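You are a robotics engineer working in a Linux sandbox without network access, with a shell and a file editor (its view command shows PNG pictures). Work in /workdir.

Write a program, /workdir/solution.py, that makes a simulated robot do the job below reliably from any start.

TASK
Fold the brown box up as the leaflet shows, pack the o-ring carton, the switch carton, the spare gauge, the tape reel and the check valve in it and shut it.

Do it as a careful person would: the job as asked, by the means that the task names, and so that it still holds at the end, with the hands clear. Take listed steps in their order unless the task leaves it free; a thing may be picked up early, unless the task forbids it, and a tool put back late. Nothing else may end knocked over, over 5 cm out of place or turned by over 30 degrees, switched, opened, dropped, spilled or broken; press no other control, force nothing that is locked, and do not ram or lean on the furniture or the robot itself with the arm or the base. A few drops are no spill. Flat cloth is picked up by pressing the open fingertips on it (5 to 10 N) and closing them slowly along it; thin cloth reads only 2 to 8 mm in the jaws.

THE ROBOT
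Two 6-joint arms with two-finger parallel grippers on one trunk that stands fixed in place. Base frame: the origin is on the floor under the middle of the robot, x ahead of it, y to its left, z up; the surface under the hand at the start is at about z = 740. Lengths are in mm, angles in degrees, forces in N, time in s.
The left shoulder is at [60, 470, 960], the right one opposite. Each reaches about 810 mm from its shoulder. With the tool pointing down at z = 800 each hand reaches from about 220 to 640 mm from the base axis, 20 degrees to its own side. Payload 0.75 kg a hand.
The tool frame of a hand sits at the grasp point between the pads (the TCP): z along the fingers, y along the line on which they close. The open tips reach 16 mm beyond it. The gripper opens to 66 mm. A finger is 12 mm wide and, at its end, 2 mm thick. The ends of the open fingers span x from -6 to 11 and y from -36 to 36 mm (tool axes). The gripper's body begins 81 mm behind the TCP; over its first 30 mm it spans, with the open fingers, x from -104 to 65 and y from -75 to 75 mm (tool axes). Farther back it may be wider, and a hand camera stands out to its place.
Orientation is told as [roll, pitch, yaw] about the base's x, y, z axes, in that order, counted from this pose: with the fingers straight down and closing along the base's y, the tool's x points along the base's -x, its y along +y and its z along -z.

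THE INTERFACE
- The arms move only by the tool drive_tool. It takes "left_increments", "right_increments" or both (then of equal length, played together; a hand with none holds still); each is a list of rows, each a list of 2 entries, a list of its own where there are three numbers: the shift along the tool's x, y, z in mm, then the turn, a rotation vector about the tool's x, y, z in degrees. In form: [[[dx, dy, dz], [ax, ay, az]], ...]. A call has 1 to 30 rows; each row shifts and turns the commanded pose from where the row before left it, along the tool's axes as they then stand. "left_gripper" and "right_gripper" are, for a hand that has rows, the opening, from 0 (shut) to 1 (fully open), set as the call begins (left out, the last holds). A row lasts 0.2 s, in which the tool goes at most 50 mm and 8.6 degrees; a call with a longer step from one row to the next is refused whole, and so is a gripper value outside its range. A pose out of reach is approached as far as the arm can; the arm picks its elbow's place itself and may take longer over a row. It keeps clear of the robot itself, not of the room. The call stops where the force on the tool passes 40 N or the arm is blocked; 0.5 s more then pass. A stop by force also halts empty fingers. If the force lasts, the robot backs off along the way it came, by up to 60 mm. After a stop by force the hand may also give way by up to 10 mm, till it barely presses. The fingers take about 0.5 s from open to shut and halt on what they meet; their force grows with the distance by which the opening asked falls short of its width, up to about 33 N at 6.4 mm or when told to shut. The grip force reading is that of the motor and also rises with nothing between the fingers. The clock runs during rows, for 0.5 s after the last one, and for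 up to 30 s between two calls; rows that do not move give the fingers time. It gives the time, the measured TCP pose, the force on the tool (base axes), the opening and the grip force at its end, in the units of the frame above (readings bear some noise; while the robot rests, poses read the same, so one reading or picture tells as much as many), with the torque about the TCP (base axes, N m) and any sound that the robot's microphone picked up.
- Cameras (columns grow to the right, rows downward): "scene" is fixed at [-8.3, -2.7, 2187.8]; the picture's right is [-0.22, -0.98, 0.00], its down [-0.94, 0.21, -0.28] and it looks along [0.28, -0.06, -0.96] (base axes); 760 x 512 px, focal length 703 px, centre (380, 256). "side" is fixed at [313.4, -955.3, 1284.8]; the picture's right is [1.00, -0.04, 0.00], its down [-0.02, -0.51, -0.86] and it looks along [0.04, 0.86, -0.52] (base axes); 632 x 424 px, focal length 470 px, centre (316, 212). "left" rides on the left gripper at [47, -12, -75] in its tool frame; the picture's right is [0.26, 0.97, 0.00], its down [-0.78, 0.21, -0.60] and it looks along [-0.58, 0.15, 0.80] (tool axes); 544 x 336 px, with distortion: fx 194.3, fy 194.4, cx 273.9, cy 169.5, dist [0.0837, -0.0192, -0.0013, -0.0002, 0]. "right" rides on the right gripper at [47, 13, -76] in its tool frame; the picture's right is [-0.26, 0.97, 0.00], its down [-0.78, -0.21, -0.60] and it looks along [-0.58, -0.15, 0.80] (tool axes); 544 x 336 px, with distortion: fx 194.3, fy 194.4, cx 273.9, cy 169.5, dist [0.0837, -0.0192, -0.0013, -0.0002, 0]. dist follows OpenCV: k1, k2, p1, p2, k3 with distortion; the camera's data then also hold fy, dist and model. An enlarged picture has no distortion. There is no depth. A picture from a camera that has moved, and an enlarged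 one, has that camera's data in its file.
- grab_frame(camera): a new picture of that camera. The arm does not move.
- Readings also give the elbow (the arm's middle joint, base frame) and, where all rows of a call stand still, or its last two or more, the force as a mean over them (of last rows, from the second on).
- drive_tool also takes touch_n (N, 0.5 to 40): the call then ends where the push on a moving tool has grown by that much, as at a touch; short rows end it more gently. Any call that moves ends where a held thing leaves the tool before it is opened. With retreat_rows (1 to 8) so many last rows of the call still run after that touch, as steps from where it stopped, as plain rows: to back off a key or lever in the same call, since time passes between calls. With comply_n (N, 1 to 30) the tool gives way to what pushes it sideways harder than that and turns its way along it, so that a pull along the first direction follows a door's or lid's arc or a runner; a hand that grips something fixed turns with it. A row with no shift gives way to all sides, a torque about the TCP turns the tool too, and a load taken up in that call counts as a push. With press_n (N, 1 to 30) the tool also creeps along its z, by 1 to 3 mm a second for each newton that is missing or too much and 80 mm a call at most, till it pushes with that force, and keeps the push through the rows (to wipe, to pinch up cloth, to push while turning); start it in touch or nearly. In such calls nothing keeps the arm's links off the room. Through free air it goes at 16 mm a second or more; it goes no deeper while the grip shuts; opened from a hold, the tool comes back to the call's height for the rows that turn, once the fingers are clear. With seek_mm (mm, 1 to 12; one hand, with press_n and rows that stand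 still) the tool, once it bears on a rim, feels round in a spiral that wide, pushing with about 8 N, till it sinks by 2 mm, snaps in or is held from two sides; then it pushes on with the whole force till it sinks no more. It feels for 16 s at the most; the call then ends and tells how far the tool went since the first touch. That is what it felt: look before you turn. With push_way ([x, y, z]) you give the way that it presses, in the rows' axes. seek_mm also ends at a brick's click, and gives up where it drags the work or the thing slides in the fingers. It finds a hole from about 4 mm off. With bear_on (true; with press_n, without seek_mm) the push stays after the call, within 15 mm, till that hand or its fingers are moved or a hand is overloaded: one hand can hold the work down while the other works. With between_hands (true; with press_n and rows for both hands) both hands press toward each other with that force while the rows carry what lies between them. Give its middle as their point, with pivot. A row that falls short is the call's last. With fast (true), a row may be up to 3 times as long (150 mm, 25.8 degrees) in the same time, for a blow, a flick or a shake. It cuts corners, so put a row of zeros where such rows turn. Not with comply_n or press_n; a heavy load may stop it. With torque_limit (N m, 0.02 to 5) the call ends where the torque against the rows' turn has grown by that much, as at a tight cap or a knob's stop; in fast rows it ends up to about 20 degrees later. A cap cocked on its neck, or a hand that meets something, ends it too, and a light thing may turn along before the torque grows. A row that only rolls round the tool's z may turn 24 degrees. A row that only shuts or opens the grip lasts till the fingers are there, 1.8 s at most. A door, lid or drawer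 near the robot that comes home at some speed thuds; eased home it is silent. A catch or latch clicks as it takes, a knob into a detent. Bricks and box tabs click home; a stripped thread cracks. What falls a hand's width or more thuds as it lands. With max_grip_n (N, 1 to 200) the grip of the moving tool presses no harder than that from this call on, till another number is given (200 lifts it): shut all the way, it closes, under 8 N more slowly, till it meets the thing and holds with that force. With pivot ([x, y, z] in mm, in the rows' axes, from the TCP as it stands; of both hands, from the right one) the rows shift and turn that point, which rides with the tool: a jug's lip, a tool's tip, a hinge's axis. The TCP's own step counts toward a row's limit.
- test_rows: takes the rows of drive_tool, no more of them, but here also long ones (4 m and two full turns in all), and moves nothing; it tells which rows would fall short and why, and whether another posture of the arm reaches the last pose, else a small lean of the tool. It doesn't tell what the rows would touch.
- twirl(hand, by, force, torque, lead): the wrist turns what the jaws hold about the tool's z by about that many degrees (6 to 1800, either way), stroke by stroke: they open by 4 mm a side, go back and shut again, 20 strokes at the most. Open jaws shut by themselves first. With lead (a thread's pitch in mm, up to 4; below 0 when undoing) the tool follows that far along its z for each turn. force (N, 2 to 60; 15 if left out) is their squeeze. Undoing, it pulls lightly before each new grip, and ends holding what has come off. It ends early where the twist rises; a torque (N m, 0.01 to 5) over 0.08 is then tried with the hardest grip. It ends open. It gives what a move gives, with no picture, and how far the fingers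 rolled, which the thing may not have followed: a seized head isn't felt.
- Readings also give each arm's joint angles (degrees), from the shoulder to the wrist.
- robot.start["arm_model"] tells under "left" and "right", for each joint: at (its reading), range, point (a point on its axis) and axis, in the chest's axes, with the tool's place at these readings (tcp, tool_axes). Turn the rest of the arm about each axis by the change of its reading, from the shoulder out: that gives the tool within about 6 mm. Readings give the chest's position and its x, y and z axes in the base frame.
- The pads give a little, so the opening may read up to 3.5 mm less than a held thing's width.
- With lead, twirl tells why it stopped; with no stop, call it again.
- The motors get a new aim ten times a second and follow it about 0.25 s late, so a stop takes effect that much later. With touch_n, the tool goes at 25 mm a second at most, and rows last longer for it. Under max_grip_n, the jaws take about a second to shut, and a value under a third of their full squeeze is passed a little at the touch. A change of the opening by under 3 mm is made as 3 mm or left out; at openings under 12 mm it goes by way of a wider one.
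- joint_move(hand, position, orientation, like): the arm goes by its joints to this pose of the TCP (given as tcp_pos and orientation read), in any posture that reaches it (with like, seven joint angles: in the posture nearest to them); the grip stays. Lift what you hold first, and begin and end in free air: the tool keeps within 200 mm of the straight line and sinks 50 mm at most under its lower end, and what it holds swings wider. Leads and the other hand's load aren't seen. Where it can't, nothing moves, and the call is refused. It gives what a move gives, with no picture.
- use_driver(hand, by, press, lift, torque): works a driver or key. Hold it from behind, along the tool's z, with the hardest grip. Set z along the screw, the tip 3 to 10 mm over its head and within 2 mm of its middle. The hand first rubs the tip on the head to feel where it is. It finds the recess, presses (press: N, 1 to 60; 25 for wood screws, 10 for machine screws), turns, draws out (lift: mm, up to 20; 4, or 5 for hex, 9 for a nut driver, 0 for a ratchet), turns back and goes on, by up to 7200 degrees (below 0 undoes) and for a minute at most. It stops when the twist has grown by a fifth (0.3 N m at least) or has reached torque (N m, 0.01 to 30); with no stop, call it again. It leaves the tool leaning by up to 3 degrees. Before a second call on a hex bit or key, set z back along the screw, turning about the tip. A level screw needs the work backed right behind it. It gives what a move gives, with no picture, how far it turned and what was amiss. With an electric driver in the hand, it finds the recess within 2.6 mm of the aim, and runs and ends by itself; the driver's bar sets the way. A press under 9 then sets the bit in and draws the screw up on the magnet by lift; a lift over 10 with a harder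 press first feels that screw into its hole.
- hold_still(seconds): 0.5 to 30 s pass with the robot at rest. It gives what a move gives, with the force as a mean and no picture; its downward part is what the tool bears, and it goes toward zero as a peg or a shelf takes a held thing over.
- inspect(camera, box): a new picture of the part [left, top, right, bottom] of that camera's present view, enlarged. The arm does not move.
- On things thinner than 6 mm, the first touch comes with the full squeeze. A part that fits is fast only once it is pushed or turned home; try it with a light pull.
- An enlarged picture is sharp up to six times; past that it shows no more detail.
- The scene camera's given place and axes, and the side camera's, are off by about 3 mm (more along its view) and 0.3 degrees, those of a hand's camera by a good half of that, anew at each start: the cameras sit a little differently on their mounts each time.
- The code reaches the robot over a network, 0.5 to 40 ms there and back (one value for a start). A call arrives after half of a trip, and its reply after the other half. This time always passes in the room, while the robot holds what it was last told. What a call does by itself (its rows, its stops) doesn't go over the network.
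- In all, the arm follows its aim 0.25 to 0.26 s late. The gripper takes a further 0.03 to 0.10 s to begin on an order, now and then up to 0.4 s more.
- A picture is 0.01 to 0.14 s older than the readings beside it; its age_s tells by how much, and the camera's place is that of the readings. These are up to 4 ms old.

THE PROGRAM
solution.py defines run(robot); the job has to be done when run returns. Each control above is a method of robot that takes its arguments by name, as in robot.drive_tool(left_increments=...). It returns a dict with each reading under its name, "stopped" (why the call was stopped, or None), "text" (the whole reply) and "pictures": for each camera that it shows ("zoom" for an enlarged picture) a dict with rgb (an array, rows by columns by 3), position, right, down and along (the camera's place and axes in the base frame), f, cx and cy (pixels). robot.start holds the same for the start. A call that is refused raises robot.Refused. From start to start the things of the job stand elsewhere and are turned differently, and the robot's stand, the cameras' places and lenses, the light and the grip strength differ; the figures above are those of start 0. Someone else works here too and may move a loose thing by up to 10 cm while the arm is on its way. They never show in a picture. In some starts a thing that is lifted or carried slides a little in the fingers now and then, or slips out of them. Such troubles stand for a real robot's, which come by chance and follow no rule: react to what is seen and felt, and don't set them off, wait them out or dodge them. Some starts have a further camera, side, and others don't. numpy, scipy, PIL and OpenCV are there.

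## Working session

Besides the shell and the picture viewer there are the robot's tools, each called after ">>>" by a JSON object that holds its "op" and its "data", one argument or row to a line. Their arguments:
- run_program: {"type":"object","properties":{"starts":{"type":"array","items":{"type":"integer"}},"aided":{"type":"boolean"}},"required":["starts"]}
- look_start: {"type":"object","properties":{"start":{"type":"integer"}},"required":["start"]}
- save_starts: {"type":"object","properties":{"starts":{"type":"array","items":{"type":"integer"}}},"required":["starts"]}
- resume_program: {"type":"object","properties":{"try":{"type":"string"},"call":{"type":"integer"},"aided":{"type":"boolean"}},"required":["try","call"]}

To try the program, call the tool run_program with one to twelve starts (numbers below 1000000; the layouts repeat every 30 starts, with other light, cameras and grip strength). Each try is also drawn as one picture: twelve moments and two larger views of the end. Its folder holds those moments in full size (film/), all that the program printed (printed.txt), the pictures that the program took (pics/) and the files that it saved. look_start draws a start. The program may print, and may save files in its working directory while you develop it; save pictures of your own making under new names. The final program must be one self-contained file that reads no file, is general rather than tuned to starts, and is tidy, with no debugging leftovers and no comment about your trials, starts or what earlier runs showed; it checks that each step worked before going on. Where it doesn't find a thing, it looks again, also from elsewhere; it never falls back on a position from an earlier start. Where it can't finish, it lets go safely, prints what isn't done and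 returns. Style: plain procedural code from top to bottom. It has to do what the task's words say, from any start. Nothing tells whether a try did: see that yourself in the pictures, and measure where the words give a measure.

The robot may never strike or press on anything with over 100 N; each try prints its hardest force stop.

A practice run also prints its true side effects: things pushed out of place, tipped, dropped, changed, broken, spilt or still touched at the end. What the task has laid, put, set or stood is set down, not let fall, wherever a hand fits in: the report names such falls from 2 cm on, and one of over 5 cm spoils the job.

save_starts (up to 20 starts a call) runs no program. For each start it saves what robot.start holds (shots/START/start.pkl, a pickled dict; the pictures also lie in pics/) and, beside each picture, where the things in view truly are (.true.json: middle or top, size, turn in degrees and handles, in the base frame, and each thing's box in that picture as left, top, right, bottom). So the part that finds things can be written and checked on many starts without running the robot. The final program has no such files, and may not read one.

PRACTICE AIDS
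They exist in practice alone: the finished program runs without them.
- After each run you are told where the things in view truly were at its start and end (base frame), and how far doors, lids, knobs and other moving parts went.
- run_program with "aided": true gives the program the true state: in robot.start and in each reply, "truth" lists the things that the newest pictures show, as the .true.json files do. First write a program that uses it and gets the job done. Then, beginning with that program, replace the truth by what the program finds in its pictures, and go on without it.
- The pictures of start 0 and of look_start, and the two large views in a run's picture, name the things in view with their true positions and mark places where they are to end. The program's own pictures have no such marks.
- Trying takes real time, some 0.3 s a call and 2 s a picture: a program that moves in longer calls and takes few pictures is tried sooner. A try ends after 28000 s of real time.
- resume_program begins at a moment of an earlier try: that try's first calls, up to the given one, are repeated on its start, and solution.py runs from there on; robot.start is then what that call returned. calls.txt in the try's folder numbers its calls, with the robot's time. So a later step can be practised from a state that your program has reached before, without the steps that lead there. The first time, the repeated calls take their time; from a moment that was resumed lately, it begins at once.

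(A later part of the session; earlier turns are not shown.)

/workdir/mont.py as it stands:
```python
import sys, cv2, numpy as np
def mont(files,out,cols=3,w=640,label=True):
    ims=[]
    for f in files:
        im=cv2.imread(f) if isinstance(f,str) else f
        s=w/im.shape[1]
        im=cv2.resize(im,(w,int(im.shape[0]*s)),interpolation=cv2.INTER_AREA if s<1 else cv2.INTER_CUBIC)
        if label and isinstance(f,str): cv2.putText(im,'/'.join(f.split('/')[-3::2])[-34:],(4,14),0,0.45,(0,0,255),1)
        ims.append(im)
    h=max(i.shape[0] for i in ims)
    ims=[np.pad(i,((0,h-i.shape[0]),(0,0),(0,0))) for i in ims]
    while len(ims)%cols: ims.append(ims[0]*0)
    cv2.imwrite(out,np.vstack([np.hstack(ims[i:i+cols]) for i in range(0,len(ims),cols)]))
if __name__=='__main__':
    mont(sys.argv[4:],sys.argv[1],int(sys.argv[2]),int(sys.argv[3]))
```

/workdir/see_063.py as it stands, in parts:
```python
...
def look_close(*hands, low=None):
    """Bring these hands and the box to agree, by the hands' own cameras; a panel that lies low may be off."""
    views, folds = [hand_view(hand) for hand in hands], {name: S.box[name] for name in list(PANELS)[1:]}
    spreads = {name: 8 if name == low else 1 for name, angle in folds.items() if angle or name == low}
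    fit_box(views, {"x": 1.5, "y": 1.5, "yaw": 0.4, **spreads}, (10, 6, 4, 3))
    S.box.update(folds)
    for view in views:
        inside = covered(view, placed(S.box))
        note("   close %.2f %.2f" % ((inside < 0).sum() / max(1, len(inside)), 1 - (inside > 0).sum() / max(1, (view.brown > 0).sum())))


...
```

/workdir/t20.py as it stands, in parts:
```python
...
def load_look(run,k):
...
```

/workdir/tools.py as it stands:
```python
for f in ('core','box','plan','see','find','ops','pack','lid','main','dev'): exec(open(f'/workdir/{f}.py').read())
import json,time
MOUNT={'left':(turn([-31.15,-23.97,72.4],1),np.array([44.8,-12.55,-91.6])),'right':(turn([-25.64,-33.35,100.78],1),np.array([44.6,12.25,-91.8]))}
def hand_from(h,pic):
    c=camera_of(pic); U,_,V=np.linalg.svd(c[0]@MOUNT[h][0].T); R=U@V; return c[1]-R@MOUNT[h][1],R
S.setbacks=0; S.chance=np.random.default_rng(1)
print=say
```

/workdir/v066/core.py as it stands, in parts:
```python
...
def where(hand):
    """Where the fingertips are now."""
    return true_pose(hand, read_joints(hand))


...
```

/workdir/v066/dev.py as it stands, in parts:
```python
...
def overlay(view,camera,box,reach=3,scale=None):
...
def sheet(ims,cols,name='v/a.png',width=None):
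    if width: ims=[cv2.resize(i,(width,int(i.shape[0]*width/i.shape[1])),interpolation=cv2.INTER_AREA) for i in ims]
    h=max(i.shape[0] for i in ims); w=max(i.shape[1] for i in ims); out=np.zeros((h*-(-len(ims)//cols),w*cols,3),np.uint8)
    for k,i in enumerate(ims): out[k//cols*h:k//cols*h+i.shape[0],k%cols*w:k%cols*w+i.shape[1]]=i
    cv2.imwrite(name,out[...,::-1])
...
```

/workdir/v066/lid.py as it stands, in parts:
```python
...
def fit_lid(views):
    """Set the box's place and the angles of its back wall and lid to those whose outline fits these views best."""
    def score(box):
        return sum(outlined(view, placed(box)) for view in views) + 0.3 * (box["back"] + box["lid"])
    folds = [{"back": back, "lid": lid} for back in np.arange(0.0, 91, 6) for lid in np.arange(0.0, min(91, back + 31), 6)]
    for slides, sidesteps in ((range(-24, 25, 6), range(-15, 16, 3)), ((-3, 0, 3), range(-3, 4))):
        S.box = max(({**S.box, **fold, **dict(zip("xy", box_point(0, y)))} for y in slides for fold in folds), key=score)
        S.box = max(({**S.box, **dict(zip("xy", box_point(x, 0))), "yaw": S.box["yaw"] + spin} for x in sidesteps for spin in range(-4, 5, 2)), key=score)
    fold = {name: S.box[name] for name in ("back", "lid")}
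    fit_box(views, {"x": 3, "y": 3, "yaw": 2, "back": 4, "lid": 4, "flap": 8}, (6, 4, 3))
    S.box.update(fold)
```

```bash
cd /workdir; for s in 2 5 7 10 14 15 16 17; do echo == $s; sed -n '/^#### done packing/,$p' runs/066_start$s/log.txt | grep -E "^look[0-9]+ [lr]s " | cut -c1-200 | head -3; done; python3 mont.py v/a.png 1 1320 runs/066_start5/look72.jpg
```

```text
== 2
look90 ls 111 [-0.1 -0.   0.1  0.5  0.3  0.7] err [-1.5  1.2  0.5] BE-=94(85) rim=90(82) inner=90(97) flap=63(86)
== 5
look72 rs 180 [-0.1 -0.1  0.2 -0.2 -0.   0.1] err [4.  4.8 0.8] rim=90(95) inner=90(84) back=82(91) lid=66(94) flap=68(85)
look74 rs 195 [ 0.  -0.  -0.  -0.3 -0.  -0.3] err [4.  4.5 0.8] rim=90(95) inner=90(84) back=82(88) lid=73(94) flap=74(85)
look76 rs 158 [ 0.  -0.1 -0.1 -0.3 -0.2 -0.4] err [4.1 8.2 0.8] rim=90(95) inner=90(84) lid=68(94) flap=74(86)
== 7
look73 rs 56 [-0.  -0.1 -0.1  0.2 -0.2  0.1] err [ 0.4 -4.2 -1.1] rim=90(81) inner=90(98) lid=90(95) flap=65(85)
== 10
look90 ls 110 [-0.   0.1  0.  -0.1 -0.1 -0. ] err [ 1.6 -4.5 -0.1] back=83(91) lid=90(94) flap=67(85)
== 14
look78 ls 116 [ 0.   0.  -0.   0.  -0.  -0.1] err [ 1.1  1.2 -0.4] rim=90(95) inner=90(85) lid=90(94) flap=62(85)
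== 15
look83 ls 144 [-0.   0.1  0.  -0.1 -0.3  0. ] err [2.9 5.  0.8] back=51(91) lid=58(70) flap=62(28)
look85 ls 155 [-0.   0.   0.  -0.2 -0.2 -0.2] err [3.9 5.5 0.1] BE+=94(89) BE-=94(89) back=59(84) lid=40(73) flap=58(26)
look87 ls 69 [0. 0. 0. 0. 0. 0.] err [ 13.3 -23.5   0.7] BE+=94(90) BE-=94(90) back=89(81) lid=6(59) flap=57(-7)
== 16
look78 ls 92 [ 0.   0.   0.  -0.1  0.  -0. ] err [-6.5  2.3  0.9] rim=90(82) inner=90(97) back=49(90) lid=55(70) flap=61(35)
look80 ls 101 [-0.1 -0.2  0.1 -0.1 -0.2  0.1] err [-5.3  4.   0.6] BE+=94(89) BE-=94(89) rim=90(82) inner=90(97) back=46(84) lid=60(72) flap=61(33)
look82 ls 82 [ 0.   0.1  0.1 -0.4  0.7 -0.3] err [-11.8   3.9  -2.3] BE+=94(89) BE-=94(90) rim=90(82) inner=90(97) back=72(52) lid=42(54) W-=90(84) flap=61(34)
== 17
look72 ls 87 [ 0.   0.1  0.  -0.1 -0.2 -0. ] err [ 0.9 -0.5  0.8] back=48(91) lid=54(70) flap=62(25)
look74 ls 94 [-0.  -0.   0.  -0.1 -0.3 -0. ] err [1.2 0.8 0.5] BE-=94(90) rim=90(94) inner=90(85) back=42(88) lid=72(67) flap=63(-1)
look76 ls 151 [-0.1 -0.2  0.1 -0.5 -0.1 -0.1] err [2.2 0.  0.3] BE+=94(89) BE-=94(90) inner=90(86) back=89(52) lid=12(57) W-=90(86) flap=63(-1)
```

View /workdir/v/a.png

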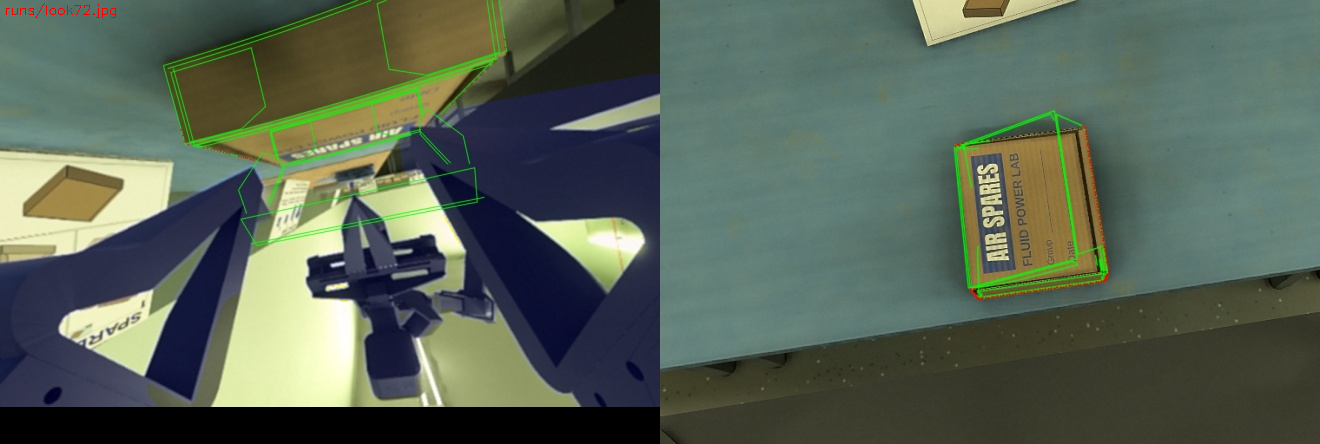

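```bash
cd /workdir; python3 - <<'E'
s=open('lid.py').read()
s=s.replace('''    folds = [{"back": back, "lid": lid} for back''','''    for view in views:
        view.brown = np.where(view.brown > 0, 1, -1) * ~np.isnan(view.card)
    folds = [{"back": back, "lid": lid} for back''')
open('lid.py','w').write(s)
E
cat > t26.py <<'E'
exec(open('/workdir/t20.py').read().split("if __name__")[0])
ims=[]
for st,ks in ((2,[90]),(5,[72,74,76]),(7,[73]),(10,[90]),(14,[78]),(15,[83,85,87]),(16,[78,80,82]),(17,[72,74,76])):
    for k in ks:
        box,true,views,err=load_look('066_start%d'%st,k); S.box={**box,'flap':box['flap'] if st<15 else 30}
        t=time.time(); fit_lid(views); say(st,k,'back %.0f lid %.0f'%(S.box['back'],S.box['lid']),'was %.0f %.0f'%(box['back'],box['lid']),'true %.0f %.0f'%(true['back'],true['lid']),np.array([S.box[n]-true[n] for n in POSE]),round(time.time()-t))
        if st>=15: ims+=[overlay(v,v.camera,S.box) for v in views]
sheet(ims[:12],4,width=450)
E
python3 t26.py
```

```text
2 90 back 90 lid 90 was 90 90 true 90 94 [-1.6  1.2  0.5] 5
5 72 back 90 lid 90 was 82 66 true 91 94 [4.  4.9 0.8] 5
5 74 back 90 lid 84 was 82 73 true 88 94 [4.  9.2 0.8] 5
5 76 back 90 lid 84 was 87 68 true 88 94 [4.1 8.1 0.8] 5
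7 73 back 90 lid 90 was 89 90 true 91 95 [ 0.3 -4.1 -1. ] 5
10 90 back 90 lid 90 was 83 90 true 91 94 [ 2.4 -5.  -0.1] 6
14 78 back 90 lid 90 was 89 90 true 90 94 [ 1.1  1.2 -0.4] 6
15 83 back 90 lid 90 was 51 58 true 91 70 [3.  4.7 0.8] 6
15 85 back 90 lid 90 was 59 40 true 84 73 [3.9 5.3 0.1] 5
15 87 back 78 lid 12 was 89 6 true 81 59 [3.7 3.3 0.8] 5
16 78 back 60 lid 90 was 49 55 true 90 70 [-5.8  1.  -0.1] 5
16 80 back 66 lid 90 was 46 60 true 84 72 [-5.3  4.   0.6] 5
16 82 back 78 lid 6 was 72 42 true 52 54 [-10.2   2.6  -0.8] 5
17 72 back 66 lid 90 was 48 54 true 91 70 [ 0.8 -0.4  0.6] 5
17 74 back 72 lid 18 was 42 72 true 88 67 [1.4 0.7 0.5] 5
17 76 back 72 lid 48 was 89 12 true 52 57 [2.2 0.  0.2] 5
```

View /workdir/v/a.png

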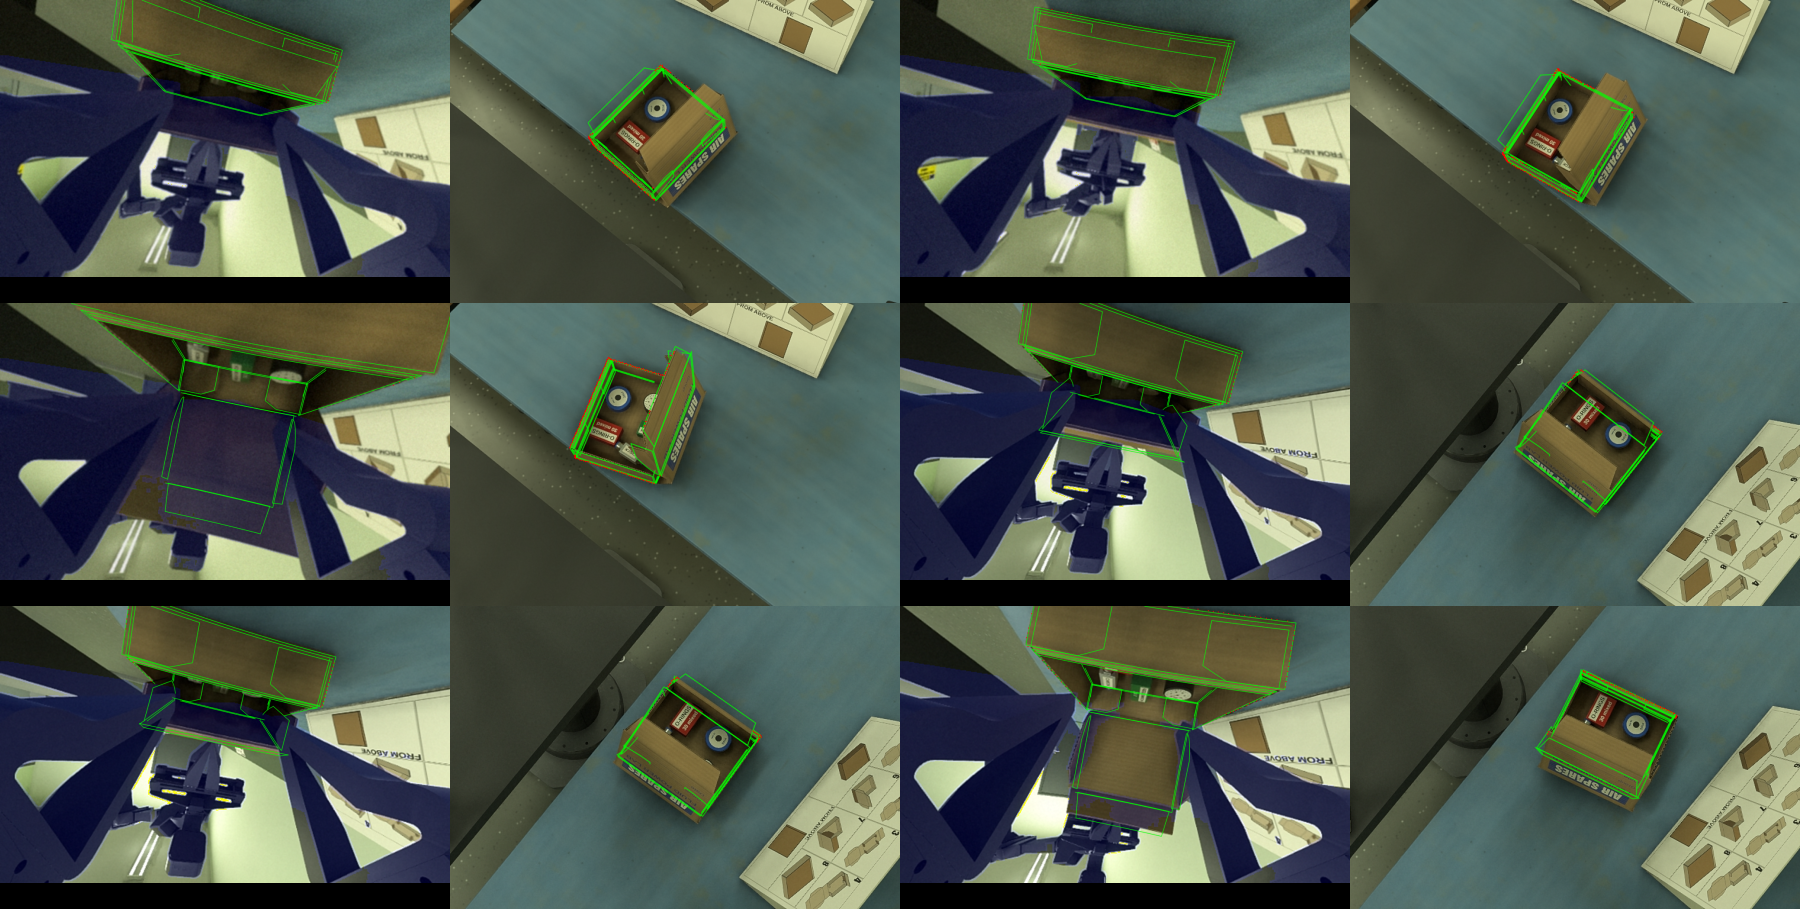

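```bash
cd /workdir; wc -l core.py box.py plan.py see.py find.py ops.py pack.py lid.py main.py dev.py; cat core.py
```

```text
   235 core.py
   237 box.py
    97 plan.py
   262 see.py
   164 find.py
   457 ops.py
   122 pack.py
   175 lid.py
   211 main.py
   120 dev.py
  2080 total
import re
from types import SimpleNamespace

import cv2
import numpy as np
from scipy.optimize import least_squares
from scipy.spatial import ConvexHull, cKDTree
from scipy.spatial.transform import Rotation

HANDS = ("left", "right")
SHOULDER = {"left": np.array([60.0, 470.0, 960.0]), "right": np.array([60.0, -470.0, 960.0])}
SENSE = {"left": -1.0, "right": 1.0}
DOWN = np.diag([-1.0, 1.0, -1.0])
TIP = np.array([2.5, 0.0, 16.0])
UP = np.array([0.0, 0.0, 1.0])
STIFFNESS = np.array([43.0, 265.0, 227.0, 10.4, 37.0, 10.4])
TABLE = 740.0

S = SimpleNamespace()


class Trouble(Exception):
    """A step that cannot be finished."""


def unit(v):
    v = np.asarray(v, float)
    return v / np.linalg.norm(v)


def turn(axis, degrees):
    return cv2.Rodrigues(np.asarray(axis, float) * np.radians(degrees))[0]


def rot_y(a):
    c, s = np.cos(a), np.sin(a)
    return np.array([[c, 0, s], [0, 1, 0], [-s, 0, c]])


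def rot_z(a):
    c, s = np.cos(a), np.sin(a)
    return np.array([[c, -s, 0], [s, c, 0], [0, 0, 1]])


def rotvec(R):
    return Rotation.from_matrix(R).as_rotvec()


def wrap(degrees):
    return (degrees + 180.0) % 360.0 - 180.0


def frame(z, y):
    """Tool axes with the fingers along z, closing as nearly as may be along y."""
    z = unit(z)
    y = np.asarray(y, float)
    y = unit(y - (y @ z) * z)
    return np.column_stack([np.cross(y, z), y, z])


def lean(azimuth, tilt, roll=0.0):
    """Tool axes with the fingers leaning from straight down toward an azimuth."""
    a, t, r = np.radians([azimuth, tilt, roll])
    return rot_z(a) @ rot_y(-t) @ DOWN @ rot_z(r)


def forward(hand, q):
    """Fingertip pose, and the elbow's and wrist's places, at these joint angles."""
    a = np.radians(q)
    waist = rot_z(SENSE[hand] * a[0])
    fore = waist @ rot_y(a[1] + a[2])
    R = fore @ rot_z(SENSE[hand] * a[3]) @ rot_y(a[4]) @ rot_z(SENSE[hand] * a[5])
    elbow = SHOULDER[hand] + waist @ rot_y(a[1]) @ [59.5, 0.0, 300.0]
    wrist = elbow + 300.0 * fore[:, 2]
    return wrist + 200.0 * R[:, 2] + R @ TIP, R, elbow, wrist


def inverse(hand, p, R):
    """Joint angles for a fingertip pose, elbow up; also the shoulder-to-wrist span."""
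    w = p - R @ TIP - 200.0 * R[:, 2] - SHOULDER[hand]
    azimuth, span = np.arctan2(w[1], w[0]), np.linalg.norm(w)
    upper, kink = np.hypot(300.0, 59.5), np.arctan2(59.5, 300.0)
    bend = np.arccos(np.clip((span**2 - upper**2 - 300.0**2) / (600.0 * upper), -1, 1))
    lift = np.arctan2(np.hypot(w[0], w[1]), w[2]) - kink
    lift -= np.arctan2(300.0 * np.sin(bend), upper + 300.0 * np.cos(bend))
    M = (rot_z(azimuth) @ rot_y(lift + bend + kink)).T @ R
    s = SENSE[hand]
    q = [s * azimuth, lift, bend + kink, s * np.arctan2(M[1, 2], M[0, 2]),
         np.arccos(np.clip(M[2, 2], -1, 1)), s * np.arctan2(M[2, 1], -M[2, 0])]
    return np.degrees(q), span


def sag_and_play(q):
    """How far each joint rests from its aim under gravity, and its friction's dead band."""
    a = np.radians(q)
    fore = np.sin(a[1] + a[2])
    hand = fore * np.cos(a[4]) + np.cos(a[1] + a[2]) * np.sin(a[4]) * np.cos(a[3])
    lift = 0.87 * np.sin(a[1]) + 0.95 * fore + 0.15 * hand - 0.12
    sag = np.array([0, lift, 0.37 * fore + 0.16 * hand + 0.25, 0, 0, 0])
    return sag, np.array([0.24, 0.25 + 0.38 * lift, 0.4, 0.09, 0.06, 0.28])


def give(hand, q, force):
    """The joints' deflection (degrees) at which the fingertip pushes with this force."""
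    p = forward(hand, q)[0]
    levers = np.array([forward(hand, q + 0.01 * e)[0] - p for e in np.eye(6)])
    return np.degrees(levers @ force / np.radians(0.01) / 1000.0 / STIFFNESS)


def read_joints(hand):
    R = Rotation.from_euler("xyz", S.reply[hand + "_orientation"], degrees=True).as_matrix() @ DOWN
    return inverse(hand, np.array(S.reply[hand + "_tcp_pos"]) + R @ TIP, R)[0]


def true_pose(hand, q):
    return forward(hand, q + S.offset[hand])[:2]


def joints_for(hand, p, R):
    return inverse(hand, p, R)[0] - S.offset[hand]


def where(hand):
    """Where the fingertips are now."""
    return true_pose(hand, read_joints(hand))


def take_over(hand):
    """Start steering a hand from where it is, by giving it a command that is known exactly."""
    q = read_joints(hand)
    p, R = forward(hand, q - sag_and_play(q)[0])[:2]
    try:
        S.reply = S.robot.joint_move(hand=hand, position=(p - R @ TIP).tolist(),
                                     orientation=Rotation.from_matrix(R @ DOWN).as_euler("xyz", degrees=True).tolist())
        heard(S.reply)
    except S.robot.Refused as refusal:
        print(f"The {hand} hand goes on from its reading: {refusal}")
    q = read_joints(hand)
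    S.arm[hand] = SimpleNamespace(command=(p, R), wish=q, way=np.zeros(6), trim=np.zeros(6),
                                  goal=(*true_pose(hand, q), np.zeros(3)))


def begin(robot):
    S.robot, S.reply, S.arm, S.clicks, S.setbacks, S.chance = robot, robot.start, {}, 0, 0, np.random.default_rng(1)
    S.offset = {hand: np.zeros(6) for hand in HANDS}
    for hand in HANDS:
        take_over(hand)


def line(start, end, pace):
    """Steps (place, axes, push), one for each row, on the straight way between two steps."""
    spin = rotvec(end[1] @ start[1].T)
    n = int(np.ceil(max(1, np.linalg.norm(end[0] - start[0]) / pace,
                        np.linalg.norm(end[2] - start[2]) / 2.5,
                        np.degrees(np.linalg.norm(spin)) / min(6.0, 0.6 * pace + 1.0))))
    return [(start[0] + (end[0] - start[0]) * k / n, cv2.Rodrigues(spin * k / n)[0] @ start[1],
             start[2] + (end[2] - start[2]) * k / n) for k in range(1, n + 1)]


def route(hand, points, pace=25.0):
    """Steps from the hand's goal through points: (place, axes, push); None keeps what was."""
    steps = [S.arm[hand].goal]
    for point in points:
        point = (point + (None, None))[:3] if isinstance(point, tuple) else (point, None, None)
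        end = tuple(old if new is None else np.asarray(new, float) for old, new in zip(steps[-1], point))
        steps += line(steps[-1], end, pace)
    return steps[1:]


def row_for(hand, step):
    """The row that brings the hand to its next step, allowing for sag and friction."""
    arm = S.arm[hand]
    q = joints_for(hand, step[0], step[1])
    wish = q + give(hand, q, step[2]) if step[2].any() else q
    arm.way = np.clip(arm.way + (wish - arm.wish) / 0.05, -1, 1)
    sag, play = sag_and_play(q)
    p, R = forward(hand, wish - sag + play * arm.way + arm.trim)[:2]
    p0, R0 = arm.command
    arm.command, arm.wish, arm.goal = (p, R), wish, step
    return [(R0.T @ (p - R @ TIP - p0 + R0 @ TIP)).tolist(), np.degrees(rotvec(R0.T @ R)).tolist()]


def drive(paths, grips=None, wait=2, **options):
    """Play steps for one hand or both; grips are openings in mm."""
    count, losses = max(len(path) for path in paths.values()) + wait, 0
    paths = {hand: path or [S.arm[hand].goal] for hand, path in paths.items()}
    while count > 0:
        paths = {hand: path + path[-1:] * (count - len(path)) for hand, path in paths.items()}
        goals = {hand: [S.arm[hand].goal] for hand in HANDS}
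        call = {hand + "_increments": [row_for(hand, step) for step in path[:30]] for hand, path in paths.items()}
        call.update({hand + "_gripper": opening / 66.0 for hand, opening in (grips or {}).items()})
        S.reply = S.robot.drive_tool(**call, **options)
        heard(S.reply)
        S.clicks += S.reply["text"].count("click")
        stopped = S.reply["stopped"] or ("a pose is out of reach" if "out of reach" in S.reply["text"] else "")
        if not stopped:
            paths, count = {hand: path[30:] for hand, path in paths.items()}, count - 30
            continue
        for hand in HANDS:
            take_over(hand)
        losses += 1
        if "left the tool" not in stopped or losses > 4:
            raise Trouble(stopped)
        row = min(int(re.search(r"\d+", stopped).group()), count) - 1
        paths = {**goals, **{hand: path[row:] for hand, path in paths.items()}}
        paths = {hand: line(S.arm[hand].goal, path[0], 25.0) + path[1:] for hand, path in paths.items()}
        count = max(len(path) for path in paths.values()) + 1


def heard(reply):
    pass


def move(hand, *points, pace=25.0, grip=None, wait=2, **options):
    drive({hand: route(hand, points, pace)}, None if grip is None else {hand: grip}, wait, **options)


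def swing(hand, pose, pace=5.0):
    """Poses on the way that the joints take to a pose."""
    a, b = joints_for(hand, *S.arm[hand].goal[:2]), joints_for(hand, *pose)
    n = int(np.ceil(max(1, np.max(np.abs(b - a) / np.array([0.6, 0.6, 0.8, 1, 0.8, 1])) / pace)))
    poses = [true_pose(hand, a + (b - a) * k / n) for k in range(1, n)] + [pose]
    return route(hand, poses, 36.0)


def settle(hand, within=0.8, tries=2):
    """In free air, take up what the hand still lacks of its goal."""
    arm = S.arm[hand]
    for _ in range(tries):
        if np.linalg.norm(where(hand)[0] - arm.goal[0]) < within:
            return
        q = read_joints(hand)
        arm.trim += np.clip(arm.wish - q, -1.5, 1.5)
        arm.wish = q
        drive({hand: [arm.goal]})
```

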